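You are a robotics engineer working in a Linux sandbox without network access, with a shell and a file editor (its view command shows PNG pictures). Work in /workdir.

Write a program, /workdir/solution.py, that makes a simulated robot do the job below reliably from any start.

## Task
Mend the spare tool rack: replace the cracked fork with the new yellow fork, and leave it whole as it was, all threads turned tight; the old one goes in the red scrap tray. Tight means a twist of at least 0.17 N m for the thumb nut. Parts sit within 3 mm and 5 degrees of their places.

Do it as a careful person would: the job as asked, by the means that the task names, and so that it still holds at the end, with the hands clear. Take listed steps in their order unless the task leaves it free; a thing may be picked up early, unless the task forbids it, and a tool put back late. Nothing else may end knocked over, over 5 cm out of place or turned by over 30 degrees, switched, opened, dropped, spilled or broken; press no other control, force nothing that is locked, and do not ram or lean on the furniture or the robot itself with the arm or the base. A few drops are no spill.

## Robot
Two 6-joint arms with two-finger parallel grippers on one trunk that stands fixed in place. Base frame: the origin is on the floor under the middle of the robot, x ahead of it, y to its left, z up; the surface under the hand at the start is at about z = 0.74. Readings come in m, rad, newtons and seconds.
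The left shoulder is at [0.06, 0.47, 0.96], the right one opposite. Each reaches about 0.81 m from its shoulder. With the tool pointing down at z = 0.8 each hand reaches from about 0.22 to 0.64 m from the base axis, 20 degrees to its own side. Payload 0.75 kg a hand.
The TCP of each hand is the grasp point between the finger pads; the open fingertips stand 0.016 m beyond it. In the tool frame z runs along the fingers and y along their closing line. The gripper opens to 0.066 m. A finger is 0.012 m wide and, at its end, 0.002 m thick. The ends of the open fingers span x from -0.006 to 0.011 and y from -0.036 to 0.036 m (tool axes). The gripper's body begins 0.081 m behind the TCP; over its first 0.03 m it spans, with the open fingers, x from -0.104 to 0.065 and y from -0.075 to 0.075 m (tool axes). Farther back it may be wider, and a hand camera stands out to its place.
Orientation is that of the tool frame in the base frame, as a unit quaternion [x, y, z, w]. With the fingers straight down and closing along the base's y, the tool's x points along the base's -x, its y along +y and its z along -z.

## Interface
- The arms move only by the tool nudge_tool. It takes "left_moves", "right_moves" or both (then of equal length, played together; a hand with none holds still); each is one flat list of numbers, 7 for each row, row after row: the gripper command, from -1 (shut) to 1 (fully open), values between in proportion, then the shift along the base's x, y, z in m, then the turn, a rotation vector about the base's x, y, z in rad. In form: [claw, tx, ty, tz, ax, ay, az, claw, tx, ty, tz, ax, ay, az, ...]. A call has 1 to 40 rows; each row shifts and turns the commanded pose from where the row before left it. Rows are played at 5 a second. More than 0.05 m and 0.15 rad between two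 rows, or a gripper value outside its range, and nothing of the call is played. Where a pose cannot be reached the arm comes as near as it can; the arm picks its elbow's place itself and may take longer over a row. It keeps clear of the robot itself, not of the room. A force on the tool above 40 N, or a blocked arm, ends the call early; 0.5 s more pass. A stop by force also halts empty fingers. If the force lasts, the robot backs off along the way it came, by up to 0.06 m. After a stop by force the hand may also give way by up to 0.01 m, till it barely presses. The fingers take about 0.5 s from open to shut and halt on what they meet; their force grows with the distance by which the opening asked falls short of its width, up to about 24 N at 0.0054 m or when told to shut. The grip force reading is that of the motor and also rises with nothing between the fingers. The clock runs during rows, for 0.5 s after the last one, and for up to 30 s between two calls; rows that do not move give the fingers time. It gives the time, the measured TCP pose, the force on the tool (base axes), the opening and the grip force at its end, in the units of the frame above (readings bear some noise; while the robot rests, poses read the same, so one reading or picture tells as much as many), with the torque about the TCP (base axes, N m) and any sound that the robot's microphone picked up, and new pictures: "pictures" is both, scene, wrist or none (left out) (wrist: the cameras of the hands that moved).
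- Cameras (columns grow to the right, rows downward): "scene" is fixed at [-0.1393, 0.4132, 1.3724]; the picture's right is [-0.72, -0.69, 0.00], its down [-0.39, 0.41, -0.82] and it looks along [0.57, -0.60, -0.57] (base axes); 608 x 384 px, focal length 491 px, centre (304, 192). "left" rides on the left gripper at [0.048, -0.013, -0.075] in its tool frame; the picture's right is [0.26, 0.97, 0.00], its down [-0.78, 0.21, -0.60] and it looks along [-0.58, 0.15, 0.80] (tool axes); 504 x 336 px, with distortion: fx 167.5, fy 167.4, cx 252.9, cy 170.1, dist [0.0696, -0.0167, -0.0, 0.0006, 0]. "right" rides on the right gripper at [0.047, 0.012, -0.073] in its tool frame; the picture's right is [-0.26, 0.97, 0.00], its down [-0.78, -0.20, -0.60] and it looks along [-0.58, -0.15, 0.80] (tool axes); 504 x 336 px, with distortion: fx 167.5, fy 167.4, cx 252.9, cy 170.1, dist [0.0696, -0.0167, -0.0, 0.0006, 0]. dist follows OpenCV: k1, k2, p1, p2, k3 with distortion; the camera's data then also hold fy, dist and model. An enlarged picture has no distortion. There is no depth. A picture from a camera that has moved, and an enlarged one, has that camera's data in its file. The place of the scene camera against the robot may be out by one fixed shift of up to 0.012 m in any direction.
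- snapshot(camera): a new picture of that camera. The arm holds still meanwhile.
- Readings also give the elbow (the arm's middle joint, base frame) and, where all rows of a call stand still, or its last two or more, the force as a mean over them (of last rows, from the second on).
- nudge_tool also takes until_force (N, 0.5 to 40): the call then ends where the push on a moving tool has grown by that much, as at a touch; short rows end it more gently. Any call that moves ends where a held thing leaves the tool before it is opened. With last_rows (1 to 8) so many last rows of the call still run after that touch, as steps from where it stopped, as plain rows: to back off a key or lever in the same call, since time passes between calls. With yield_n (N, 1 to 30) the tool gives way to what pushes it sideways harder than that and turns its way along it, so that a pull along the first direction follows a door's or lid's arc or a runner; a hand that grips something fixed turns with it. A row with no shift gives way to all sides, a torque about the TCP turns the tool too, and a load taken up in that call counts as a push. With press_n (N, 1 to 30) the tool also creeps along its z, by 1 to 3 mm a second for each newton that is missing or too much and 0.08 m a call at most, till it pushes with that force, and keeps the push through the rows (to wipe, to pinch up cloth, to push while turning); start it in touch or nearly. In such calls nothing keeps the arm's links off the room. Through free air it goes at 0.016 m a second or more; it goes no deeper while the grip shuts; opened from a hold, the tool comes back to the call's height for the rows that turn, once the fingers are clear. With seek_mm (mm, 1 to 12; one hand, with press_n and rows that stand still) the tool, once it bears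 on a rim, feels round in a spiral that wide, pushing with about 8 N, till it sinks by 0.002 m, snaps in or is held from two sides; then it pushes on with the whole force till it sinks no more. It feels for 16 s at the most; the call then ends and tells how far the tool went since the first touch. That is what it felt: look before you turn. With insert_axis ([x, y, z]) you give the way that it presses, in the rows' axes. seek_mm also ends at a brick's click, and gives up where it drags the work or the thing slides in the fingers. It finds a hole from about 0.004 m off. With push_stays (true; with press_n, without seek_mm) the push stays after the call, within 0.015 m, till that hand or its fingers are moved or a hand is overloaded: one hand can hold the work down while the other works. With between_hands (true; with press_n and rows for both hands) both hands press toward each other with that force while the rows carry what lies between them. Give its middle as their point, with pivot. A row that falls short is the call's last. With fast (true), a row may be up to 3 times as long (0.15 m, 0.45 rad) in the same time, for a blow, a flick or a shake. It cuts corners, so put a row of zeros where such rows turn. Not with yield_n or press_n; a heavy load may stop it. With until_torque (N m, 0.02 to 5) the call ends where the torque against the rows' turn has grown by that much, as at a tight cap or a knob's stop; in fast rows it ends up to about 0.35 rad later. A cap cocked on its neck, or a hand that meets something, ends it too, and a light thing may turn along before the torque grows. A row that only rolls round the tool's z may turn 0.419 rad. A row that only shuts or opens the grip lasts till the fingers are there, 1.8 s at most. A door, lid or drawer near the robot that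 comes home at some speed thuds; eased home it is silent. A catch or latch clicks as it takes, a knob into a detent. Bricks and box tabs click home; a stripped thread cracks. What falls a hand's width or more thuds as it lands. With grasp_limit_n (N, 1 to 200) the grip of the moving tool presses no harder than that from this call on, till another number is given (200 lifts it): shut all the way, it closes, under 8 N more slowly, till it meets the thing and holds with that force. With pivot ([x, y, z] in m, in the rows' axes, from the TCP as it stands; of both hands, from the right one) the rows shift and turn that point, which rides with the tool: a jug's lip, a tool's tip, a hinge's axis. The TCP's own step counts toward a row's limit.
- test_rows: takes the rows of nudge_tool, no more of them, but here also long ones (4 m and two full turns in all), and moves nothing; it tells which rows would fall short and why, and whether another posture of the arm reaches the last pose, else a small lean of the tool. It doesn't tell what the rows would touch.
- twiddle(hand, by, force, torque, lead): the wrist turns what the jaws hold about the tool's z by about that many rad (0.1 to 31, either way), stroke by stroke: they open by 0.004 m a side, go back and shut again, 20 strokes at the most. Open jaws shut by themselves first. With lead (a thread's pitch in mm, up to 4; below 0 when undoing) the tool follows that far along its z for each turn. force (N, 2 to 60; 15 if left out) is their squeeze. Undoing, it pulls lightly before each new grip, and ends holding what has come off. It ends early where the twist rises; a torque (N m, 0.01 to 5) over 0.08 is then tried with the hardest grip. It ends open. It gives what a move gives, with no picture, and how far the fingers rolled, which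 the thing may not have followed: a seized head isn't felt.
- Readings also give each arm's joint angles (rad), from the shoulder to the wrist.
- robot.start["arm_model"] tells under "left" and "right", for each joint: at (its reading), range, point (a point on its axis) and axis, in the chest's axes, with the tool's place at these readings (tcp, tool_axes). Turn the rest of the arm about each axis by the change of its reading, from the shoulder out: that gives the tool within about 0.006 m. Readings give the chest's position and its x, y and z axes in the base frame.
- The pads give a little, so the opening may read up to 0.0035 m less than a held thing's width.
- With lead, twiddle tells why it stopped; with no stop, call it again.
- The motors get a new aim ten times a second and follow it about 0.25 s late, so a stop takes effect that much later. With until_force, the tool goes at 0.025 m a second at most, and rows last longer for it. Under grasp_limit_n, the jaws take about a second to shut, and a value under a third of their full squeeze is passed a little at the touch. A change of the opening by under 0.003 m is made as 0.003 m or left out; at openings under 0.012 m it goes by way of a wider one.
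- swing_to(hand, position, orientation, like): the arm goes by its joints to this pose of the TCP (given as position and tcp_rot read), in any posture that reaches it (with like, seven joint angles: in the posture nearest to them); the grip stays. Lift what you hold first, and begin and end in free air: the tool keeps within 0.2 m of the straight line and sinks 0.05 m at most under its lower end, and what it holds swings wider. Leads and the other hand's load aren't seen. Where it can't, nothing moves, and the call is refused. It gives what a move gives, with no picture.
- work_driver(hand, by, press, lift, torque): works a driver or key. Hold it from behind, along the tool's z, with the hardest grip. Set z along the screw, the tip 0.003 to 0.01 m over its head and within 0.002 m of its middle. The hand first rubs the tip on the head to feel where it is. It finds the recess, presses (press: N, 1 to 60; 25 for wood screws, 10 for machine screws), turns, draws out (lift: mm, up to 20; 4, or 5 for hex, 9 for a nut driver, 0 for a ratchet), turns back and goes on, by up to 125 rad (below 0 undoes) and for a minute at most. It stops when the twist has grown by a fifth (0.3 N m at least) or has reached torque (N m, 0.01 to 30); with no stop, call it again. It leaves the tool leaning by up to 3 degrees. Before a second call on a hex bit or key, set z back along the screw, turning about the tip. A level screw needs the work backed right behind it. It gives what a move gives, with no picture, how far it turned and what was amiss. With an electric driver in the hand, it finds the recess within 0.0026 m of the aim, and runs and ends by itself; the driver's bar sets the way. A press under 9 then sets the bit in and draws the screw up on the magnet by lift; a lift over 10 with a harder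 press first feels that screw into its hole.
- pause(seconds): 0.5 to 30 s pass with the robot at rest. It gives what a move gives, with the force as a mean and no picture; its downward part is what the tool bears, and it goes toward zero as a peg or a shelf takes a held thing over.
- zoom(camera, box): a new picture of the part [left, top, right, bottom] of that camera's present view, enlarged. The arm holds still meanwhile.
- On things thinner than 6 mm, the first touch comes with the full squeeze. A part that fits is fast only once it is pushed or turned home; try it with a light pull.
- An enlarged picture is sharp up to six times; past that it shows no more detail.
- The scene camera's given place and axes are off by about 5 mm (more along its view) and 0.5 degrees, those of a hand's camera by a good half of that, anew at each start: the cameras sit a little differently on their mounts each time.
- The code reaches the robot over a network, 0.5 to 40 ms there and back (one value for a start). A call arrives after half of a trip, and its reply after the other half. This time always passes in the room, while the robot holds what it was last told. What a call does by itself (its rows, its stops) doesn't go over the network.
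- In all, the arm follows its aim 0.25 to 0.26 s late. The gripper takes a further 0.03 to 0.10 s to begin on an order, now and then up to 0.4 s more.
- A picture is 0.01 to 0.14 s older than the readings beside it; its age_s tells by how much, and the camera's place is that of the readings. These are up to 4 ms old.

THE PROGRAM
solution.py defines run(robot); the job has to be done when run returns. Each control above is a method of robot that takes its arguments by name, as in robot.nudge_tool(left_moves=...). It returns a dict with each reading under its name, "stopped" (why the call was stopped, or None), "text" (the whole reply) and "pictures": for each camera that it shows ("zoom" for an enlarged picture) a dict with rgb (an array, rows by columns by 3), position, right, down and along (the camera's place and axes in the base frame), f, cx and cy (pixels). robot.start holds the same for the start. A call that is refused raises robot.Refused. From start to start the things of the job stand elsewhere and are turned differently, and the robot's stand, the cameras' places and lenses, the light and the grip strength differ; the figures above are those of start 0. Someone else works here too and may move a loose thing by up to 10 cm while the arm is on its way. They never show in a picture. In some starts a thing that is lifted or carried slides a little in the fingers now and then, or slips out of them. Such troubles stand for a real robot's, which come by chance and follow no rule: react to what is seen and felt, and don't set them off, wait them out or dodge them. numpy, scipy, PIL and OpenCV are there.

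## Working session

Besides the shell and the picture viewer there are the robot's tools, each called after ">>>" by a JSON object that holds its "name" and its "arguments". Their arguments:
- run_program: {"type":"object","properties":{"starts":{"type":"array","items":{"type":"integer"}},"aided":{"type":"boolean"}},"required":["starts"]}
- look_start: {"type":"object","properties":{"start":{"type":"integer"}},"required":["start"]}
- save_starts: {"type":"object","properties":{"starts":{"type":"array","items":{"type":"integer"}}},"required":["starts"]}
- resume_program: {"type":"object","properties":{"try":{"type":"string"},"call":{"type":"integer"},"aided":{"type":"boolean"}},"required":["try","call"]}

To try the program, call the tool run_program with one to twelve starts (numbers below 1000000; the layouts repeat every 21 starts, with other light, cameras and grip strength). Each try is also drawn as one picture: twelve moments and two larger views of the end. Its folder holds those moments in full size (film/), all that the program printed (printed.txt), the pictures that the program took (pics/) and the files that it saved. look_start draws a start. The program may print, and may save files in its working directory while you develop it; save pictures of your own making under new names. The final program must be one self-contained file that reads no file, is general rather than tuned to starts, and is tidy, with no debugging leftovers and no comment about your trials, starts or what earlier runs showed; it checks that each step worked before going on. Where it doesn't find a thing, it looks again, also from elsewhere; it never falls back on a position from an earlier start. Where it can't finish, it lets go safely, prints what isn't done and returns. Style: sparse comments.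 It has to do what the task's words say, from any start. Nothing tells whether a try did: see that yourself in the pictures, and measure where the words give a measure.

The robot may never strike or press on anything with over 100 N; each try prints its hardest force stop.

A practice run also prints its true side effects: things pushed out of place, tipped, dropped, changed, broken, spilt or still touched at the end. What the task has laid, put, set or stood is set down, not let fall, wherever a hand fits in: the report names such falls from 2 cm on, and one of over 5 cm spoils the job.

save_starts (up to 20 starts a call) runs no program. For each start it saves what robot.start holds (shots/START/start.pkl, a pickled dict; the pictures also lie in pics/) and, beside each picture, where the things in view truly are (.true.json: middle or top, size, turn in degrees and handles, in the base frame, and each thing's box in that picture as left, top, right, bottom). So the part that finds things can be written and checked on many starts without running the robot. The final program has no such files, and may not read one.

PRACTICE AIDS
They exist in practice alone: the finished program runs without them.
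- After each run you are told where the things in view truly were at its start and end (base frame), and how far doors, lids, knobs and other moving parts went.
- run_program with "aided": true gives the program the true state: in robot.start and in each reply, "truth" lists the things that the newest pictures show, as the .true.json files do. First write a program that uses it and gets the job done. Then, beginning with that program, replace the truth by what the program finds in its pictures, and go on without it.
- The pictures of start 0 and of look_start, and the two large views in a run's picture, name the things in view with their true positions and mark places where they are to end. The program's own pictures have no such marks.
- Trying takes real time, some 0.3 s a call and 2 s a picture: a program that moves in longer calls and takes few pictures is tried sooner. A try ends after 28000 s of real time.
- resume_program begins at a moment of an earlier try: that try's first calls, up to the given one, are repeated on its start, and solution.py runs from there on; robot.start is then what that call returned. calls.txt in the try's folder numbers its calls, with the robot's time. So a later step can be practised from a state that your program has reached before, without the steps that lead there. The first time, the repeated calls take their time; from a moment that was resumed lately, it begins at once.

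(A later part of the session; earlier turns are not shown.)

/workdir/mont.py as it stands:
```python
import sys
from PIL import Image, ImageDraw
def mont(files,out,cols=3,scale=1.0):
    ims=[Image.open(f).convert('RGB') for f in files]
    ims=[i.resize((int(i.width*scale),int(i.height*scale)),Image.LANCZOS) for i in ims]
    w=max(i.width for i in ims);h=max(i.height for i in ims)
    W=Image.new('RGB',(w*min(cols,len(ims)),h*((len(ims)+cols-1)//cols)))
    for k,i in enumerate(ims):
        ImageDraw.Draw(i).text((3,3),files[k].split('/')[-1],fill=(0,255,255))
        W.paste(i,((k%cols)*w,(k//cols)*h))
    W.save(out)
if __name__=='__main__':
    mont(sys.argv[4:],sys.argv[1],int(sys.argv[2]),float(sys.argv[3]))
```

>>> {"name": "run_program", "arguments": {"starts": [0,5,16,6], "aided": true}}

```text
start 0: the program ran to its end; ended at 309 s after 182 calls; force stops 1, the hardest at 40 N; side effects: none; picture: runs/030_start0/film.png
truly, at the start (base frame, m): yellow fork middle [0.447, 0.111, 0.849], turned 90.0 degrees; clamp strip middle [0.465, 0.111, 0.858], turned -90.0 degrees; spare tool holder middle [0.408, 0.111, 0.849], turned -90.0 degrees; yellow fork middle [0.34, 0.101, 0.744], turned 54.0 degrees; clamp strip middle [0.465, 0.003, 0.858], turned -90.0 degrees; spare tool holder middle [0.408, 0.003, 0.849], turned -90.0 degrees; yellow fork middle [0.447, -0.106, 0.849], turned 90.0 degrees; clamp strip middle [0.465, -0.106, 0.858], turned -90.0 degrees; spare tool holder middle [0.408, -0.106, 0.849], turned -90.0 degrees; thumb nut middle [0.465, 0.134, 0.869], turned -90.0 degrees; thumb nut middle [0.465, 0.09, 0.869], turned -90.0 degrees; thumb nut middle [0.465, 0.025, 0.869], turned -90.0 degrees; thumb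 nut middle [0.465, -0.019, 0.869], turned -90.0 degrees; thumb nut middle [0.465, -0.083, 0.869], turned -90.0 degrees; thumb nut middle [0.465, -0.127, 0.869], turned -90.0 degrees; cracked fork middle [0.447, 0.003, 0.849], turned 90.0 degrees
truly, at the end (base frame, m): yellow fork middle [0.447, 0.111, 0.849], turned 90.0 degrees; clamp strip middle [0.465, 0.111, 0.858], turned -90.0 degrees; spare tool holder middle [0.408, 0.111, 0.849], turned -90.0 degrees; yellow fork middle [0.34, 0.101, 0.744], turned 54.0 degrees; clamp strip middle [0.465, 0.003, 0.858], turned -90.0 degrees; spare tool holder middle [0.408, 0.003, 0.849], turned -89.0 degrees; yellow fork middle [0.447, -0.106, 0.849], turned 90.0 degrees; clamp strip middle [0.465, -0.106, 0.858], turned -90.0 degrees; spare tool holder middle [0.408, -0.106, 0.849], turned -90.0 degrees; thumb nut middle [0.465, 0.134, 0.869], turned -90.0 degrees; thumb nut middle [0.465, 0.09, 0.869], turned -90.0 degrees; thumb nut middle [0.465, 0.025, 0.869], turned -90.0 degrees; thumb nut middle [0.465, -0.019, 0.869], turned -90.0 degrees; thumb nut middle [0.465, -0.083, 0.869], turned -90.0 degrees; thumb nut middle [0.465, -0.127, 0.869], turned -90.0 degrees; cracked fork middle [0.447, 0.003, 0.849], turned 90.0 degrees
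DONE 182 309.0 | cpu 17

start 5: the program ran to its end; ended at 330 s after 185 calls; force stops 0; side effects: none; picture: runs/030_start5/film.png
truly, at the start (base frame, m): yellow fork middle [0.497, 0.212, 0.849], turned 90.0 degrees; clamp strip middle [0.515, 0.212, 0.858], turned -90.0 degrees; spare tool holder middle [0.458, 0.212, 0.849], turned -90.0 degrees; yellow fork middle [0.372, 0.064, 0.744], turned 61.0 degrees; clamp strip middle [0.515, 0.103, 0.858], turned -90.0 degrees; spare tool holder middle [0.458, 0.103, 0.849], turned -90.0 degrees; yellow fork middle [0.497, -0.005, 0.849], turned 90.0 degrees; clamp strip middle [0.515, -0.005, 0.858], turned -90.0 degrees; spare tool holder middle [0.458, -0.005, 0.849], turned -90.0 degrees; thumb nut middle [0.515, 0.234, 0.869], turned -90.0 degrees; thumb nut middle [0.515, 0.19, 0.869], turned -90.0 degrees; thumb nut middle [0.515, 0.125, 0.869], turned -90.0 degrees; thumb nut middle [0.515, 0.081, 0.869], turned -90.0 degrees; thumb nut middle [0.515, 0.017, 0.869], turned -90.0 degrees; thumb nut middle [0.515, -0.027, 0.869], turned -90.0 degrees; cracked fork middle [0.497, 0.103, 0.849], turned 90.0 degrees
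truly, at the end (base frame, m): yellow fork middle [0.497, 0.212, 0.849], turned 90.0 degrees; clamp strip middle [0.515, 0.212, 0.858], turned -90.0 degrees; spare tool holder middle [0.458, 0.212, 0.849], turned -90.0 degrees; yellow fork middle [0.372, 0.064, 0.744], turned 61.0 degrees; clamp strip middle [0.515, 0.103, 0.858], turned -90.0 degrees; spare tool holder middle [0.457, 0.102, 0.849], turned -90.0 degrees; yellow fork middle [0.497, -0.005, 0.849], turned 90.0 degrees; clamp strip middle [0.515, -0.005, 0.858], turned -90.0 degrees; spare tool holder middle [0.458, -0.005, 0.849], turned -90.0 degrees; thumb nut middle [0.515, 0.234, 0.869], turned -90.0 degrees; thumb nut middle [0.515, 0.19, 0.869], turned -90.0 degrees; thumb nut middle [0.515, 0.125, 0.869], turned -90.0 degrees; thumb nut middle [0.515, 0.081, 0.869], turned -90.0 degrees; thumb nut middle [0.515, 0.017, 0.869], turned -90.0 degrees; thumb nut middle [0.515, -0.027, 0.869], turned -90.0 degrees; cracked fork middle [0.497, 0.103, 0.849], turned 90.0 degrees
DONE 185 329.7 | cpu 19

start 16: the program ran to its end; ended at 390 s after 223 calls; force stops 11, the hardest at 40 N; side effects: none; picture: runs/030_start16/film.png
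truly, at the start (base frame, m): yellow fork middle [0.273, 0.36, 0.849], turned 135.0 degrees; clamp strip middle [0.285, 0.372, 0.858], turned -45.0 degrees; spare tool holder middle [0.245, 0.332, 0.849], turned -45.0 degrees; yellow fork middle [0.288, 0.145, 0.744], turned 35.0 degrees; clamp strip middle [0.362, 0.296, 0.858], turned -45.0 degrees; spare tool holder middle [0.322, 0.255, 0.849], turned -45.0 degrees; yellow fork middle [0.426, 0.206, 0.849], turned 135.0 degrees; clamp strip middle [0.439, 0.219, 0.858], turned -45.0 degrees; spare tool holder middle [0.398, 0.179, 0.849], turned -45.0 degrees; thumb nut middle [0.27, 0.388, 0.869], turned -45.0 degrees; thumb nut middle [0.301, 0.357, 0.869], turned -45.0 degrees; thumb nut middle [0.346, 0.311, 0.869], turned -45.0 degrees; thumb nut middle [0.378, 0.28, 0.869], turned -45.0 degrees; thumb nut middle [0.423, 0.234, 0.869], turned -45.0 degrees; thumb nut middle [0.454, 0.203, 0.869], turned -45.0 degrees; cracked fork middle [0.349, 0.283, 0.849], turned 135.0 degrees
truly, at the end (base frame, m): yellow fork middle [0.273, 0.36, 0.849], turned 135.0 degrees; clamp strip middle [0.285, 0.372, 0.858], turned -45.0 degrees; spare tool holder middle [0.245, 0.332, 0.849], turned -45.0 degrees; yellow fork middle [0.288, 0.145, 0.744], turned 35.0 degrees; clamp strip middle [0.362, 0.296, 0.858], turned -45.0 degrees; spare tool holder middle [0.309, 0.242, 0.849], turned -37.0 degrees; yellow fork middle [0.426, 0.206, 0.849], turned 135.0 degrees; clamp strip middle [0.439, 0.219, 0.858], turned -45.0 degrees; spare tool holder middle [0.398, 0.179, 0.849], turned -45.0 degrees; thumb nut middle [0.27, 0.388, 0.869], turned -45.0 degrees; thumb nut middle [0.301, 0.357, 0.869], turned -45.0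 degrees; thumb nut middle [0.346, 0.311, 0.869], turned -45.0 degrees; thumb nut middle [0.378, 0.28, 0.869], turned -45.0 degrees; thumb nut middle [0.423, 0.234, 0.869], turned -45.0 degrees; thumb nut middle [0.454, 0.203, 0.869], turned -45.0 degrees; cracked fork middle [0.349, 0.283, 0.849], turned 135.0 degrees
Trouble('the tool holder is not seen in the fork') | cpu 21

start 6: the program ran to its end; ended at 427 s after 269 calls; force stops 0; side effects: none; picture: runs/030_start6/film.png
truly, at the start (base frame, m): yellow fork middle [0.447, 0.011, 0.849], turned 90.0 degrees; clamp strip middle [0.465, 0.011, 0.858], turned -90.0 degrees; spare tool holder middle [0.408, 0.011, 0.849], turned -90.0 degrees; yellow fork middle [0.317, 0.129, 0.744], turned -26.0 degrees; clamp strip middle [0.465, -0.097, 0.858], turned -90.0 degrees; spare tool holder middle [0.408, -0.097, 0.849], turned -90.0 degrees; yellow fork middle [0.447, -0.206, 0.849], turned 90.0 degrees; clamp strip middle [0.465, -0.206, 0.858], turned -90.0 degrees; spare tool holder middle [0.408, -0.206, 0.849], turned -90.0 degrees; thumb nut middle [0.465, 0.034, 0.869], turned -90.0 degrees; thumb nut middle [0.465, -0.01, 0.869], turned -90.0 degrees; thumb nut middle [0.465, -0.075, 0.869], turned -90.0 degrees; thumb nut middle [0.465, -0.119, 0.869], turned -90.0 degrees; thumb nut middle [0.465, -0.183, 0.869], turned -90.0 degrees; thumb nut middle [0.465, -0.227, 0.869], turned -90.0 degrees; cracked fork middle [0.447, -0.097, 0.849], turned 90.0 degrees
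truly, at the end (base frame, m): yellow fork middle [0.447, 0.011, 0.849], turned 90.0 degrees; clamp strip middle [0.465, 0.011, 0.858], turned -90.0 degrees; spare tool holder middle [0.408, 0.011, 0.849], turned -90.0 degrees; yellow fork middle [0.317, 0.129, 0.744], turned -26.0 degrees; clamp strip middle [0.465, -0.097, 0.858], turned -90.0 degrees; spare tool holder middle [0.407, -0.097, 0.849], turned -90.0 degrees; yellow fork middle [0.447, -0.206, 0.849], turned 90.0 degrees; clamp strip middle [0.465, -0.206, 0.858], turned -90.0 degrees; spare tool holder middle [0.408, -0.206, 0.849], turned -90.0 degrees; thumb nut middle [0.465, 0.034, 0.869], turned -90.0 degrees; thumb nut middle [0.465, -0.01, 0.869], turned -90.0 degrees; thumb nut middle [0.465, -0.075, 0.869], turned -90.0 degrees; thumb nut middle [0.465, -0.119, 0.869], turned -90.0 degrees; thumb nut middle [0.465, -0.183, 0.869], turned -90.0 degrees; thumb nut middle [0.465, -0.227, 0.869], turned -90.0 degrees; cracked fork middle [0.447, -0.097, 0.849], turned 90.0 degrees
DONE 269 427.0 | cpu 24
```

```bash
cd /workdir; cut -c1-210 runs/030_start0/log.txt
```

```text
    look 7 0.82 [-1.3  0.9 -0.3] [-0.1  0.1 -0.5]
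    look 9 0.89 [-0.5 -1.2 -0.2] [ 0.2  0.1 -0.2]
    look 11 0.78 [ 0.8 -0.7  0.1] [ 0.1 -0.1 -0. ]
    look 13 0.76 [ 1.2 -0.1 -0.4] [-0.  -0.1  0. ]
    look 15 0.92 [ 0.4  0.2 -0.6] [-0.1 -0.  -0. ]
    look 21 0.76 [ 1.4 -2.2 -2.1] [1.  0.5 1.1]
    look 23 0.74 [ 0.2 -0.2  0.1] [0.2 0.1 0. ]
    look 25 0.78 [1.4 0.9 0.9] [0.1 0.2 0.1]
    look 27 0.79 [-0.5  0.1 -0.2] [ 0.   0.2 -0. ]
    look 29 0.75 [-0.1 -0.1 -0.6] [-0.2  0.2  0. ]
    spot 33 scrap tray [-100.4 -288.6 -105. ] [ 0.   0.  -0.3]
    spot 36 scrap tray [ -96.7 -281.7 -105. ] [  0.    0.  177.7]
    spot 39 new fork [-111.7   84.4 -105. ] [  0.    0.  -36.3]
=== pull_holder_ call 39 t 101
    look 42 0.65 [0.3 0.  0. ] [-0.   0.1  0.1]
    look 45 0.66 [0.2 0.3 0.2] [0. 0. 0.]
 49   120 pull 0    [-28.8  -0.2   0.4] [ 0.1 -0.4 -0.6] w30.1
 50   124 out       [-83.4  -1.1  -4.5] [-0.5 -0.2 -0.5] w30.1 | [-140.3   -1.2   -0.5] [-0.5 -0.2 -0.5] | ['[-141.   -2.   -1.] yaw 179 tilt 179']
=== offer_holder_ call 51 t 124
    measure 53 tool holder 0.64 [-0.9 -0.5  0.5] [-0.1  0.5  0.1]
=== hand_over_left call 53 t 126
    look 56 0.80 [ 0.5  0.6 -0.2] [-0.1  0.  -0.1]
    measure 57 tool holder 0.70 [-0.1 -1.1 -0.4] [-0.3 -0.  -0.5]
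    measure 61 tool holder 0.76 [-0.2 -1.  -0.4] [-0.2 -0.3 -0.5]
 62   140 true at   [ 0.3 -0.   0.2] [-0.2 -0.3 -0.2] w30.1 | [-169.1   -2.4   13.4] [-0.6  0.1 -0.6] | ['[-169.   -3.   13.] yaw 179 tilt 179']
 64   141 true gripped [-0.1 -2.1  0.6] [-0.5 -0.4 -0.1] w12.2 | [-168.    -3.3   13.5] [-0.8  0.  -0.8] | ['[-167.   -3.   12.] yaw 179 tilt 179']
 70   147 true handed [ 0.8 -2.4  0.5] [-0.5 -0.8  0.3] w11.8 | [-167.6   -3.5   12.4] [-0.9 -0.5 -1. ] | ['[-165.   -4.   12.] yaw 178 tilt 178']
=== hold_aside_ call 71 t 147
 73   161 parked    [1.7 1.1 0.3] [-0.1 -0.3 -0.3] w11.8 | [-168.   281.1   24.3] [-1.  -0.8 -1.3] | ['[-165.  281.   24.] yaw 178 tilt 178']
=== bring_holder_ call 74 t 161
    look 80 0.58 [0.2 0.5 0.1] [0. 0. 0.]
    measure 81 tool holder 0.50 [ 1.2 -0.7  0.8] [ 0.1 -0.2  0.1]
    measure 84 tool holder 0.55 [1.3 0.  1.2] [ 0.1 -0.3  0.2]
 86   195 true at   [ 0.1  1.1 -0.2] [-0.2  0.1 -0. ] w50.2 | [-165.3   -9.1   13.9] [-1.6 -0.7 -1.1] | ['[-163.   -9.   14.] yaw 178 tilt 178']
 88   196 true gripped [ 0.2  0.6 -0.2] [-0.1  0.1 -0.1] w29.8 | [-165.4   -9.3   13.9] [-1.6 -0.7 -1.1] | ['[-163.   -9.   14.] yaw 178 tilt 178']
 94   202 true handed [0.6 0.1 1.6] [-0.1 -0.2 -0.5] w29.8 | [-163.1   -9.    16.1] [-1.3 -1.2 -0.9] | ['[-163.   -9.   15.] yaw 177 tilt 178']
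=== hang_holder_ call 95 t 202
    measure 97 tool holder 0.70 [-0.1 -0.4  0.2] [ 0.4 -0.   0.3]
 98   210 true      [ 1.4 -2.   0.9] [-0.1 -0.3 -0.3] w29.8 | [-148.5   -2.    11.4] [-0.1 -0.3 -0.3] | ['[-148.   -2.   10.] yaw 178 tilt 179']
    look 102 0.68 [0.2 0.3 0.3] [0.  0.  0.1]
    measure 103 tool holder 0.68 [ 0. -0. -0.] [-0.  0. -0.]
109   222 true before [ 0.6  0.3 -0.3] [ 0.1 -0.1 -0.2] w29.8 | [-109.4    0.4    5.2] [ 0.1 -0.1 -0.2] | ['[-109.    0.    4.] yaw 178 tilt 179']
111   224 true -0.1 [0.2 1.2 0.8] [-0.1  0.   0.4] w29.8 | [-99.8   1.1   6.3] [-0.1  0.   0.4] | ['[-99.   1.   5.] yaw 178 tilt 179']
113   226 true -0.091 [0.8 0.4 1. ] [0.  0.2 0.2] w29.8 | [-90.2   0.4   6.5] [0.  0.2 0.2] | ['[-90.   0.   6.] yaw 178 tilt 180']
115   227 true -0.083 [-0.1  0.6  0.3] [-0.   0.2  0.2] w29.8 | [-83.1   0.6   5.9] [-0.   0.2  0.2] | ['[-83.   0.   5.] yaw 178 tilt 180']
    measure 117 tool holder 0.69 [-0. -0. -0.] [-0.  0. -0.]
121   233 true back [0. 0. 0.] [0. 0. 0.] w49.9 | [-83.4   0.    4. ] [0. 0. 0.] | ['[-83.   0.   4.] yaw 178 tilt 180']
=== seat_holder_ call 122 t 233
    look 125 0.74 [0.3 0.7 0.1] [0.  0.1 0.1]
    measure 126 tool holder 0.67 [-1.6  0.3  0. ] [-0. -0. -0.]
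    look 129 0.67 [ 0.3  0.6 -0.4] [0.  0.1 0.2]
132   250 true push 0 [ 1.7  0.9 -1.3] [0.4 0.1 0.3] w11.8 | [-85.    0.3   4. ] [0. 0. 0.] | ['[-83.   0.   4.] yaw 178 tilt 180']
134   251 true push 0.0 [ 2.3 -1.6 -1.3] [-0.3  0.3 -0.1] w11.8 | [-85.    0.3   4. ] [0. 0. 0.] | ['[-83.   0.   4.] yaw 178 tilt 180']
136   253 true push 0.0 [1.4 2.6 0.9] [0.1 0.2 0.4] w11.8 | [-85.    0.3   4. ] [0. 0. 0.] | ['[-83.   0.   4.] yaw 178 tilt 180']
138   254 true push 0.0 [0.4 1.5 1. ] [-0.2 -0.2  0.5] w11.5 | [-85.    0.3   4. ] [0. 0. 0.] | ['[-83.   0.   4.] yaw 178 tilt 180']
140   256 true push 1.5 [0.3 1.8 1. ] [0.2 0.1 0. ] w11.8 | [-85.    0.3   4. ] [0. 0. 0.] | ['[-83.   0.   4.] yaw 179 tilt 180']
142   257 true push 3.0 [0.7 1.6 0.9] [0.1 0.1 0.1] w12.2 | [-85.    0.3   4. ] [0. 0. 0.] | ['[-82.   0.   4.] yaw 179 tilt 180']
144   259 true push 4.5 [0.8 1.2 0.8] [-0.   0.1  0.2] w12.2 | [-85.    0.3   4. ] [0. 0. 0.] | ['[-81.   0.   4.] yaw -180 tilt 180']
146   260 true push 6.0 [0.5 1.2 0.9] [-0.   0.1  0.2] w12.2 | [-85.    0.3   4. ] [0. 0. 0.] | ['[-81.   0.   4.] yaw -180 tilt 180']
148   262 true push 7.5 [0.6 1.6 0.7] [-0.   0.2  0.4] w12.2 | [-85.    0.3   4. ] [0. 0. 0.] | ['[-80.   0.   4.] yaw -180 tilt 180']
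150   263 true push 9.0 [ 7.6 -1.4  4.6] [ 0.7 -0.4 -0.9] w11.8 | [-85.    0.3   4. ] [0. 0. 0.] | ['[-75.   0.   4.] yaw 179 tilt 180']
right hand: stopped in row 5 (right hand): the force on the tool passed its limit at 40 N (the readings are from after the stop); the commanded pose is now the measured one
153   265 true push 9.0 [17.4 -8.2  4.6] [ 0.6  0.2 -1.8] w11.8 | [-85.    0.3   4. ] [0. 0. 0.] | ['[-56.   0.   4.] yaw -171 tilt 180']
    look 159 0.70 [-0.1  0.3  0.1] [0.  0.1 0. ]
    measure 160 tool holder 0.63 [-0.2  0.  -0. ] [-0. -0. -0.]
161   274 true yaw 9.0 [0. 0. 0.] [0. 0. 0.] w39.7 | [-57.5   0.    4. ] [0. 0. 0.] | ['[-56.   0.   4.] yaw -171 tilt 180']
    look 177 0.72 [-0.   0.1 -0.1] [0.  0.1 0. ]
    measure 178 tool holder 0.66 [-0.8  0.4  0.2] [-0.1  0.   0. ]
179   300 true yaw 1.0 [0. 0. 0.] [0. 0. 0.] w40.3 | [-58.3   0.4   4. ] [0. 0. 0.] | ['[-57.   0.   4.] yaw -179 tilt 180']
DONE 182 309.0
```

```bash
cd /workdir; sed -n '/=== bring/,$p' runs/030_start16/log.txt | cut -c1-230
```

```text
=== bring_holder_ call 78 t 198
    look 83 0.69 [-0.3 -0.5  0.8] [ 0.1 -0.   0.1]
    measure 84 tool holder 0.69 [0.6 0.4 0.6] [-0.1 -0.1 -0.1]
    measure 88 tool holder 0.61 [0.9 0.2 0.5] [-0.1 -0.1 -0.1]
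 90   226 true at   [-0.2 -0.   0.4] [-0.1  0.5  0.4] w49.7 | [-200.3 -215.3   12. ] [ -1.1  -0.5 -40. ] | ['[-197.6 -213.5   10. ] yaw 140 tilt 179']
 92   227 true gripped [ 0.7 -1.   0.9] [-0.4  0.7  0.3] w29.7 | [-200.2 -215.4   12.2] [ -1.   -0.5 -39.9] | ['[-197.6 -215.    11. ] yaw 140 tilt 180']
 98   234 true handed [ 1.2 -1.7  1.9] [-0.5  0.7  0.5] w29.7 | [-199.2 -215.7   12.2] [ -1.4  -0.3 -40. ] | ['[-197.6 -215.    12. ] yaw 140 tilt 179']
=== hang_holder_ call 99 t 234
    measure 101 tool holder 0.68 [ 0.4 -0.5  0.6] [-0.2 -0.1  0. ]
102   247 true      [ 0.4  1.  -0.8] [ 0.1 -0.4  0.4] w29.7 | [-149.5    1.     9.7] [ 0.1 -0.4  0.4] | ['[-149.5    1.4    9. ] yaw -180 tilt 179']
    look 108 0.69 [0.2 0.5 0.6] [ 0.  -0.1  0. ]
    measure 109 tool holder 0.68 [ 0. -0. -0.] [ 0.  0. -0.]
112   258 true before [ 0.4  0.1 -0.1] [0.  0.1 0.1] w29.7 | [-109.6    0.1    5.4] [0.  0.1 0.1] | ['[-108.5    0.     5. ] yaw -180 tilt 179']
114   260 true -0.1 [-0.3 -0.6 -0.4] [ 0.  -0.   0.3] w29.7 | [-100.3   -0.6    5.1] [ 0.  -0.   0.3] | ['[-99.3   0.7   6. ] yaw -180 tilt 179']
116   261 true -0.091 [0.4 0.4 0. ] [ 0.2 -0.2  0.3] w29.7 | [-90.5   0.4   5.5] [ 0.2 -0.2  0.3] | ['[-89.4   0.7   6. ] yaw -180 tilt 179']
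118   263 true -0.083 [-0.9 -1.  -0.1] [ 0.  -0.2  0.4] w29.7 | [-83.8  -1.    5.4] [ 0.  -0.2  0.4] | ['[-83.1   0.    6. ] yaw -180 tilt 180']
    measure 120 tool holder 0.65 [-0.  0. -0.] [-0.  0. -0.]
124   269 true back [0. 0. 0.] [0. 0. 0.] w49.7 | [-84.7   0.    4. ] [0. 0. 0.] | ['[-83.8  -0.7   4. ] yaw -180 tilt 180']
=== seat_holder_ call 125 t 269
    look 128 0.80 [0.4 0.3 0.5] [ 0. -0.  0.]
    measure 129 tool holder 0.78 [0.1 0.  0. ] [ 0. -0.  0.]
    look 132 0.73 [0.2 0.4 0.8] [0.1 0.  0.1]
138   289 true push 0 [ 3.  -0.2 -1.1] [-0.2  0.1  0. ] w11.7 | [-84.6   0.    4. ] [0. 0. 0.] | ['[-83.8  -0.7   4. ] yaw -180 tilt 180']
140   290 true push 0.0 [ 3.  -1.1  0.9] [-0.4  0.2  0.1] w11.7 | [-84.6   0.    4. ] [0. 0. 0.] | ['[-83.8  -0.7   4. ] yaw -180 tilt 180']
142   292 true push 0.0 [ 0.4 -2.2  0. ] [-0.5  0.4 -0.5] w11.8 | [-84.6   0.    4. ] [0. 0. 0.] | ['[-83.1   0.    4. ] yaw -180 tilt 179']
144   293 true push 1.5 [ 1.1 -1.   0.6] [-0.1  0.1 -0.4] w11.8 | [-84.6   0.    4. ] [0. 0. 0.] | ['[-82.3  -0.7   4. ] yaw -180 tilt 180']
146   294 true push 1.5 [ 0.2 -0.9  0.6] [-0.1  0.  -0.2] w11.8 | [-84.6   0.    4. ] [0. 0. 0.] | ['[-81.6   0.    4. ] yaw -180 tilt 180']
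148   296 true push 3.0 [ 0.6 -1.4  0.4] [-0.2  0.9 -0. ] w11.8 | [-84.6   0.    4. ] [0. 0. 0.] | ['[-81.6   0.    4. ] yaw -180 tilt 180']
150   297 true push 4.5 [ 0.9 -0.7  0.7] [-0.1  0.7 -0.1] w11.8 | [-84.6   0.    4. ] [0. 0. 0.] | ['[-80.9  -0.7   4. ] yaw -180 tilt 179']
152   299 true push 6.0 [ 0.7 -1.1  1. ] [-0.   0.6  0.1] w11.8 | [-84.6   0.    4. ] [0. 0. 0.] | ['[-80.2   0.    4. ] yaw -180 tilt 179']
154   300 true push 7.5 [ 5.2 -1.4  1.2] [-0.2  0.3  0.8] w11.8 | [-84.6   0.    4. ] [0. 0. 0.] | ['[-74.6   0.    4. ] yaw -179 tilt 178']
156   302 true push 7.5 [ 0.6 -1.5  1.8] [-0.9  1.7  0.8] w11.7 | [-84.6   0.    4. ] [0. 0. 0.] | ['[-74.6   0.    4. ] yaw -179 tilt 177']
158   303 true push 9.0 [ 0.4 -1.3  1.7] [-0.9  1.3  0.8] w11.7 | [-84.6   0.    4. ] [0. 0. 0.] | ['[-74.6   0.    4. ] yaw -180 tilt 177']
160   305 true push 10.5 [ 0.1 -1.3  1.9] [-0.8  1.1  0.7] w11.7 | [-84.6   0.    4. ] [0. 0. 0.] | ['[-74.6   0.    4. ] yaw -180 tilt 177']
162   306 true push 12.0 [ 0.1 -1.2  2.5] [-0.8  1.   0.6] w11.7 | [-84.6   0.    4. ] [0. 0. 0.] | ['[-74.6   0.    4. ] yaw -180 tilt 176']
left hand: stopped in row 3 (left hand): the force on the tool passed its limit at 40 N (the readings are from after the stop); the commanded pose is now the measured one
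165   308 true push 13.5 [-1.2 -1.2  2.4] [-0.8  0.9  0.5] w11.7 | [-84.6   0.    4. ] [0. 0. 0.] | ['[-75.3  -0.7   4. ] yaw -180 tilt 179']
left hand: stopped in row 5 (left hand): the force on the tool passed its limit at 40 N (the readings are from after the stop); the commanded pose is now the measured one
168   310 true push 15.0 [ 0.5 -1.2  3.1] [-0.9  0.7  0.5] w11.7 | [-84.6   0.    4. ] [0. 0. 0.] | ['[-75.3  -0.7   4. ] yaw -180 tilt 179']
left hand: stopped in row 5 (left hand): the force on the tool passed its limit at 40 N (the readings are from after the stop); the commanded pose is now the measured one
171   312 true push 16.5 [ 0.2 -1.2  3.3] [-0.8  1.   1.1] w11.7 | [-84.6   0.    4. ] [0. 0. 0.] | ['[-74.6   0.    4. ] yaw -180 tilt 180']
left hand: stopped in row 4 (left hand): the force on the tool passed its limit at 40 N (the readings are from after the stop); the commanded pose is now the measured one
174   314 true push 18.0 [ 0.2 -1.3  3.1] [-0.9  1.2  1.2] w11.7 | [-84.6   0.    4. ] [0. 0. 0.] | ['[-74.6   0.    4. ] yaw -179 tilt 180']
left hand: stopped in row 4 (left hand): the force on the tool passed its limit at 40 N (the readings are from after the stop); the commanded pose is now the measured one
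177   316 true push 19.5 [-0.1 -1.2  3. ] [-0.9  1.5  1.6] w11.7 | [-84.6   0.    4. ] [0. 0. 0.] | ['[-74.6   0.    4. ] yaw -179 tilt 180']
left hand: stopped in row 4 (left hand): the force on the tool passed its limit at 40 N (the readings are from after the stop); the commanded pose is now the measured one
180   318 true push 21.0 [ 3.3 -0.5  6. ] [-0.5  1.   1.8] w11.8 | [-84.6   0.    4. ] [0. 0. 0.] | ['[-75.3  -0.7   4. ] yaw -178 tilt 179']
left hand: stopped in row 4 (left hand): the force on the tool passed its limit at 40 N (the readings are from after the stop); the commanded pose is now the measured one
183   320 true push 21.0 [ 2.7 -0.9  9.8] [-0.8  0.3  2.1] w15.0 | [-84.6   0.    4. ] [0. 0. 0.] | ['[-75.3  -0.7   5. ] yaw -177 tilt 175']
left hand: stopped in row 4 (left hand): the force on the tool passed its limit at 40 N (the readings are from after the stop); the commanded pose is now the measured one
186   322 true push 21.0 [ 1.3 -1.  12.4] [-0.9 -0.1  2.2] w15.2 | [-84.6   0.    4. ] [0. 0. 0.] | ['[-75.3  -0.7   5. ] yaw -176 tilt 175']
left hand: stopped in row 4 (left hand): the force on the tool passed its limit at 40 N (the readings are from after the stop); the commanded pose is now the measured one
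189   324 true push 21.0 [ 0.4 -1.2 13.3] [-1.  -0.2  2.3] w15.2 | [-84.6   0.    4. ] [0. 0. 0.] | ['[-75.3  -0.7   5. ] yaw -176 tilt 175']
left hand: stopped in row 4 (left hand): the force on the tool passed its limit at 40 N (the readings are from after the stop); the commanded pose is now the measured one
192   326 true push 22.5 [ 4.5 -0.7 16.3] [-0.9 -1.1  2.7] w24.1 | [-84.6   0.    4. ] [0. 0. 0.] | ['[-75.3  -0.7   4. ] yaw -175 tilt 179']
left hand: stopped in row 4 (left hand): the force on the tool passed its limit at 40 N (the readings are from after the stop); the commanded pose is now the measured one
195   328 true push 22.5 [ 4.9 -0.7 18. ] [-0.6 -1.2  3.2] w24.9 | [-84.6   0.    4. ] [0. 0. 0.] | ['[-75.3  -0.7   5. ] yaw -174 tilt 175']
left hand: stopped in row 5 (left hand): the held thing left the tool; the commanded pose is now the measured one
    look 202 0.65 [0.2 0.5 0.5] [ 0.1 -0.1 -0. ]
    measure 203 tool holder 0.08 [-0.2 -0.  -0. ] [ 0. -0.  0.]
the tool holder is not seen in the fork
    look 206 0.72 [-0.2  0.1  0.1] [ 0.   0.1 -0.1]
    look 208 0.75 [ 0.1  0.5 -0.1] [-0.   0.1 -0. ]
    look 211 0.66 [0.4 0.8 0.5] [ 0.1 -0.1  0. ]
    measure 212 tool holder 0.13 [-0.1  0.  -0. ] [-0. -0.  0.]
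the tool holder is not seen in the fork
    look 216 0.59 [0.5 0.4 0.1] [ 0.1 -0.   0.1]
    look 219 0.60 [0.5 0.1 1.1] [ 0.1 -0.1 -0. ]
    look 222 0.67 [0.4 0.5 0.4] [ 0.1 -0.1 -0. ]
    measure 223 tool holder 0.14 [-0.  0. -0.] [ 0. -0.  0.]
Traceback (most recent call last):
  File "solution.py", line 1868, in run
    try: main(robot)
         ~~~~^^^^^^^
  File "solution.py", line 1876, in main
    w.persist(w.bring_holder); w.persist(w.hang_holder); w.persist(w.seat_holder)
                                                         ~~~~~~~~~^^^^^^^^^^^^^^^
  File "solution.py", line 1851, in persist
    print('=== %s call %d t %.0f'%(name,self.robot.n,self.robot.t)); dump(self,'%d_%s'%(self.robot.n,name)); super().persist(step,*a)
                                                                                                             ~~~~~~~~~~~~~~~^^^^^^^^^
  File "solution.py", line 1228, in persist
    if step(*arguments):
       ~~~~^^^^^^^^^^^^
  File "solution.py", line 1693, in seat_holder
    raise Trouble('the tool holder is not seen in the fork')
<run_path>.Trouble: the tool holder is not seen in the fork
```

```bash
cd /workdir; cat pic.py; ls runs/030_start16/pics | sed -n '60,140p' | grep png | tr '\n' ' '; grep -n "true push\|true yaw\|stopped\|measure.*holder" runs/030_start5/log.txt runs/030_start6/log.txt | sed 's/| \[-8[0-9. ]*\] \[0. 0. 0.\]//' | cut -d: -f3- | cut -c1-150
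```

```text
import sys,glob
from mont import mont
run,cols,scale=sys.argv[1],int(sys.argv[2]),float(sys.argv[3]); d=glob.glob(f'runs/{run}*')[0]
calls=[l.split() for l in open(d+'/calls.txt')]
zs=[int(c[0]) for c in calls if c[3] in('zoom',)]; fs=sorted(glob.glob(d+'/pics/*_zoom.png'),key=lambda f:int(f.split('/')[-1].split('_')[0]))
zs=zs[len(zs)-len(fs):]
pick=[min(zip(zs,fs),key=lambda p:abs(p[0]-int(n))) for n in sys.argv[4:]]
print([(z,f.split('/')[-1]) for z,f in pick]); mont([f for _,f in pick],'pics/a.png',cols,scale)
105_zoom.png 106_zoom.png 111_zoom.png 114_left.png 116_left.png 123_left.png 125_zoom.png 128_left.png 133_zoom.png 134_zoom.png 138_left.png 141_left.png 143_left.png 145_left.png 146_zoom.png 151_left.png 155_zoom.png 156_zoom.png 159_zoom.png 167_left.png 169_left.png 171_left.png 173_left.png 175_left.png 177_left.png 179_left.png 181_left.png 183_left.png 185_left.png 187_left.png 190_left.png 192_left.png 195_left.png 198_left.png 201_left.png 204_left.png 207_left.png 210_left.png 213_left.png 217_left.png 220_left.png     measure 59 tool holder 0.72 [0.5 0.1 0.1] [-0.6 -0.6 -0.3]
    measure 63 tool holder 0.66 [-1.3 -1.   0.3] [-0.1 -0.5  0.1]
    measure 65 tool holder 0.73 [-1.3 -0.9  0.1] [-0.2 -0.5  0.1]
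    measure 87 tool holder 0.72 [ 0.1 -0.4  0.2] [-0.1 -0.  -0. ]
    measure 90 tool holder 0.67 [ 0.2 -0.4  0.3] [-0.1 -0.1 -0. ]
    measure 103 tool holder 0.71 [-0.   0.3 -0.6] [ 0.1  1.1 -0.3]
    measure 110 tool holder 0.68 [ 0.  0. -0.] [-0. -0. -0.]
    measure 124 tool holder 0.70 [ 0.  0. -0.] [-0. -0.  0.]
    measure 133 tool holder 0.63 [-1.2  0.  -0. ] [-0. -0. -0.]
139   275 true push 0 [ 2.6 -0.6  0.6] [-0.3 -0.2  0. ] w11.9  | ['[-85.   0.   4.] yaw -178 tilt 180']
141   276 true push 0.0 [ 0.7 -1.9 -2.3] [-0.3  0.7 -0.3] w11.9  | ['[-85.   0.   4.] yaw -178 tilt 180']
143   278 true push 1.5 [ 3.9  0.4 -0.4] [-0.  -0.1 -0.1] w12.0  | ['[-83.   0.   4.] yaw -180 tilt 180']
145   279 true push 1.5 [ 0.5  0.  -0.5] [-0.3  0.3  0.1] w12.1  | ['[-83.   0.   4.] yaw -180 tilt 180']
147   280 true push 3.0 [ 0.8 -0.1 -0.2] [-0.2  0.1  0. ] w12.2  | ['[-82.   0.   4.] yaw -180 tilt 180']
149   282 true push 4.5 [ 1.4  0.3 -0.4] [-0.   0.3  0.1] w12.2  | ['[-80.   0.   4.] yaw -180 tilt 180']
151   283 true push 4.5 [ 1.  -0.3 -0.3] [-0.4  0.4  0.2] w12.5  | ['[-80.   0.   4.] yaw -180 tilt 180']
153   284 true push 6.0 [2.9 0.4 0.1] [-0.7  0.1  0.4] w12.2  | ['[-77.   0.   4.] yaw -180 tilt 179']
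155   286 true push 6.0 [1.9 0.2 0.2] [-0.6  0.   0.5] w12.2  | ['[-75.   0.   4.] yaw -180 tilt 179']
157   287 true push 6.0 [ 0.5  0.  -0.4] [-0.6  0.3  0.3] w12.2  | ['[-75.   0.   4.] yaw -180 tilt 180']
159   288 true push 7.5 [19.1 13.7  2.9] [-0.2 -0.5  1.9] w11.8  | ['[-57.   0.   4.] yaw 165 tilt 180']
    measure 166 tool holder 0.64 [-0.2  0.  -0. ] [-0. -0. -0.]
167   298 true yaw -15.0 [0. 0. 0.] [0. 0. 0.] w39.9 | [-57.2   0.    4. ] [0. 0. 0.] | ['[-57.   0.   4.] yaw 165 tilt 180']
    measure 181 tool holder 0.64 [-1.7 -0.3  0.1] [0.1 0.  0. ]
182   322 true yaw 0.0 [0. 0. 0.] [0. 0. 0.] w40.0 | [-58.9  -0.3   4. ] [0. 0. 0.] | ['[-58.  -1.   4.] yaw -180 tilt 180']
    measure 60 tool holder 0.78 [-1.2 -0.9 -1.9] [-0.6  0.9 -0. ]
    measure 64 tool holder 0.73 [-4.1 -0.  -0.8] [ 0.7 -2.  -0.4]
    measure 67 tool holder 0.85 [-4.4 -0.7 -1.3] [ 0.7 -2.1 -0.4]
    measure 89 tool holder 0.72 [3.  0.6 0.2] [ 0.2 -0.6  0.3]
    measure 91 tool holder 0.73 [3.2 1.  0.1] [ 0.3 -0.6  0.3]
    measure 104 tool holder 0.75 [-0.1 -0.1  0.1] [ 0. -0.  0.]
    measure 114 tool holder 0.75 [-0. -0.  0.] [-0. -0. -0.]
    measure 128 tool holder 0.73 [-0. -0.  0.] [-0. -0. -0.]
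    measure 137 tool holder 0.75 [-0.2  0.  -0. ] [ 0. -0.  0.]
144   269 true push 0 [ 1.9  2.7 -1.6] [0.  0.2 0.5] w11.5  | ['[-84.   0.   4.] yaw 176 tilt 180']
146   271 true push 0.0 [2.2 0.6 2.1] [ 0.3  0.1 -0. ] w11.5  | ['[-84.   0.   4.] yaw 176 tilt 180']
148   272 true push 0.0 [1.2 3.4 0.1] [0.5 0.4 0.5] w11.9  | ['[-84.   0.   4.] yaw 175 tilt 180']
150   274 true push 0.0 [0.4 3.1 0.1] [0.2 0.  0.9] w11.5  | ['[-83.   0.   4.] yaw 176 tilt 180']
152   275 true push 1.5 [1.  2.6 0.3] [0.7 0.3 0.2] w11.5  | ['[-83.   0.   4.] yaw 177 tilt 180']
154   277 true push 1.5 [0.2 2.5 0.1] [0.2 0.1 0.4] w11.5  | ['[-82.   0.   4.] yaw 178 tilt 180']
156   278 true push 3.0 [0.5 2.4 0.2] [0.1 0.1 0.3] w11.5  | ['[-82.   0.   4.] yaw 178 tilt 180']
158   280 true push 4.5 [ 0.8  1.9 -0.2] [0.  0.2 0.5] w11.5  | ['[-81.   0.   4.] yaw 179 tilt 180']
160   281 true push 6.0 [5.8 1.2 0.6] [ 0.2 -0.  -0.2] w11.9  | ['[-76.   0.   4.] yaw -180 tilt 180']
162   283 true push 6.0 [1.1 1.2 0.4] [0.5 0.3 0.1] w11.9  | ['[-75.   0.   4.] yaw -179 tilt 180']
164   284 true push 6.0 [0.5 1.2 0.4] [ 0.5  0.5 -0.2] w11.9  | ['[-75.   0.   4.] yaw -180 tilt 180']
166   285 true push 7.5 [0.  1.1 0.5] [ 0.3  0.3 -0.1] w11.9  | ['[-75.   0.   4.] yaw -180 tilt 180']
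168   287 true push 9.0 [ 19.  -13.4   1.7] [-0.4 -0.4 -2.1] w11.9  | ['[-56.   0.   4.] yaw -163 tilt 180']
    measure 175 tool holder 0.73 [0.2 0.  0. ] [-0. -0.  0.]
176   295 true yaw 16.0 [0. 0. 0.] [0. 0. 0.] w39.5 | [-56.8   0.    4. ] [0. 0. 0.] | ['[-57.   0.   4.] yaw -164 tilt 180']
    measure 194 tool holder 0.61 [-4.2  0.2  0. ] [-0.1 -0.   0. ]
203   338 true push 0 [4.3 4.2 2.8] [ 0.4 -0.2 -0. ] w11.9 | [-61.    0.2   4. ] [0. 0. 0.] | ['[-60.   0.   4.] yaw -180 tilt 180']
205   340 true push 0.0 [2.4 3.6 1.4] [-0.1  0.1  0.6] w11.9 | [-61.    0.2   4. ] [0. 0. 0.] | ['[-60.   0.   4.] yaw -180 tilt 179']
207   342 true push 0.0 [0.7 3.2 1.2] [ 0.  -0.3  0.5] w11.5 | [-61.    0.2   4. ] [0. 0. 0.] | ['[-59.   0.   4.] yaw -179 tilt 179']
    measure 214 tool holder 0.69 [ 0.1 -0.   0. ] [-0. -0.  0.]
222   363 true push 0 [ 3.1 -0.  -0.7] [-0.2  0.1 -0. ] w11.9 | [-59.5  -0.    4. ] [0. 0. 0.] | ['[-59.   0.   4.] yaw -179 tilt 180']
224   365 true push 0.0 [3.8 5.2 4.2] [ 0.6 -0.2  0.2] w11.9 | [-59.5  -0.    4. ] [0. 0. 0.] | ['[-59.   0.   4.] yaw -179 tilt 180']
    measure 231 tool holder 0.69 [-0.7 -0.  -0. ] [-0. -0.  0.]
237   384 true push 0 [4.6 5.5 3.3] [ 0.7 -0.2 -0. ] w11.9 | [-59.3  -0.    4. ] [0. 0. 0.] | ['[-59.   0.   4.] yaw -179 tilt 180']
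239   385 true push 0.0 [1.  2.6 0.9] [0.  0.3 0.3] w11.9 | [-59.3  -0.    4. ] [0. 0. 0.] | ['[-59.   0.   4.] yaw -179 tilt 179']
    measure 246 tool holder 0.73 [ 0.2 -0.   0. ] [-0. -0. -0.]
256   410 true push 0 [ 3.5  1.  -1.3] [-0.4  0.2  0.3] w11.9 | [-59.5  -0.    4. ] [0. 0. 0.] | ['[-59.   0.   4.] yaw -179 tilt 180']
258   411 true push 0.0 [2.8 1.4 0.8] [ 0.  -0.1  0.1] w11.9 | [-59.5  -0.    4. ] [0. 0. 0.] | ['[-58.   0.   4.] yaw -180 tilt 180']
    measure 265 tool holder 0.63 [ 0.4 -0.   0. ] [-0.  0. -0.]
266   420 true yaw 0.0 [0. 0. 0.] [0. 0. 0.] w39.9 | [-58.8  -0.    4. ] [0. 0. 0.] | ['[-58.   0.   4.] yaw -180 tilt 180']
```

```bash
cd /workdir; d=runs/030_start16; sed -n '150,168p' $d/calls.txt | cut -c1-100; ls $d/film; python3 - <<'EOF'
from PIL import Image
d='/workdir/runs/030_start16/pics/'
fs=['167_left.png','181_left.png','183_left.png','190_left.png','192_left.png','207_left.png']
ims=[Image.open(d+f).crop((150,70,370,230)).rotate(180).resize((660,480),Image.LANCZOS) for f in fs]
o=Image.new('RGB',(1980,960))
for i,m in enumerate(ims): o.paste(m,(i%3*660,i//3*480))
o.save('/workdir/pics/a.png')
EOF
```

```text
150 297.2 s nudge_tool
151 297.2 s snapshot
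152 298.6 s nudge_tool
153 298.6 s snapshot
154 299.9 s nudge_tool
155 299.9 s snapshot
156 301.5 s nudge_tool
157 301.5 s snapshot
158 303.2 s nudge_tool
159 303.2 s snapshot
160 304.8 s nudge_tool
161 304.8 s snapshot
162 306.3 s nudge_tool
163 306.3 s snapshot
164 307.3 s nudge_tool
165 308.0 s swing_to
166 308.0 s snapshot
167 309.4 s nudge_tool
168 310.2 s swing_to
00_0s.png
01_30s.png
02_56s.png
03_80s.png
04_108s.png
05_136s.png
06_176s.png
07_209s.png
08_247s.png
09_289s.png
10_339s.png
11_390s.png
```

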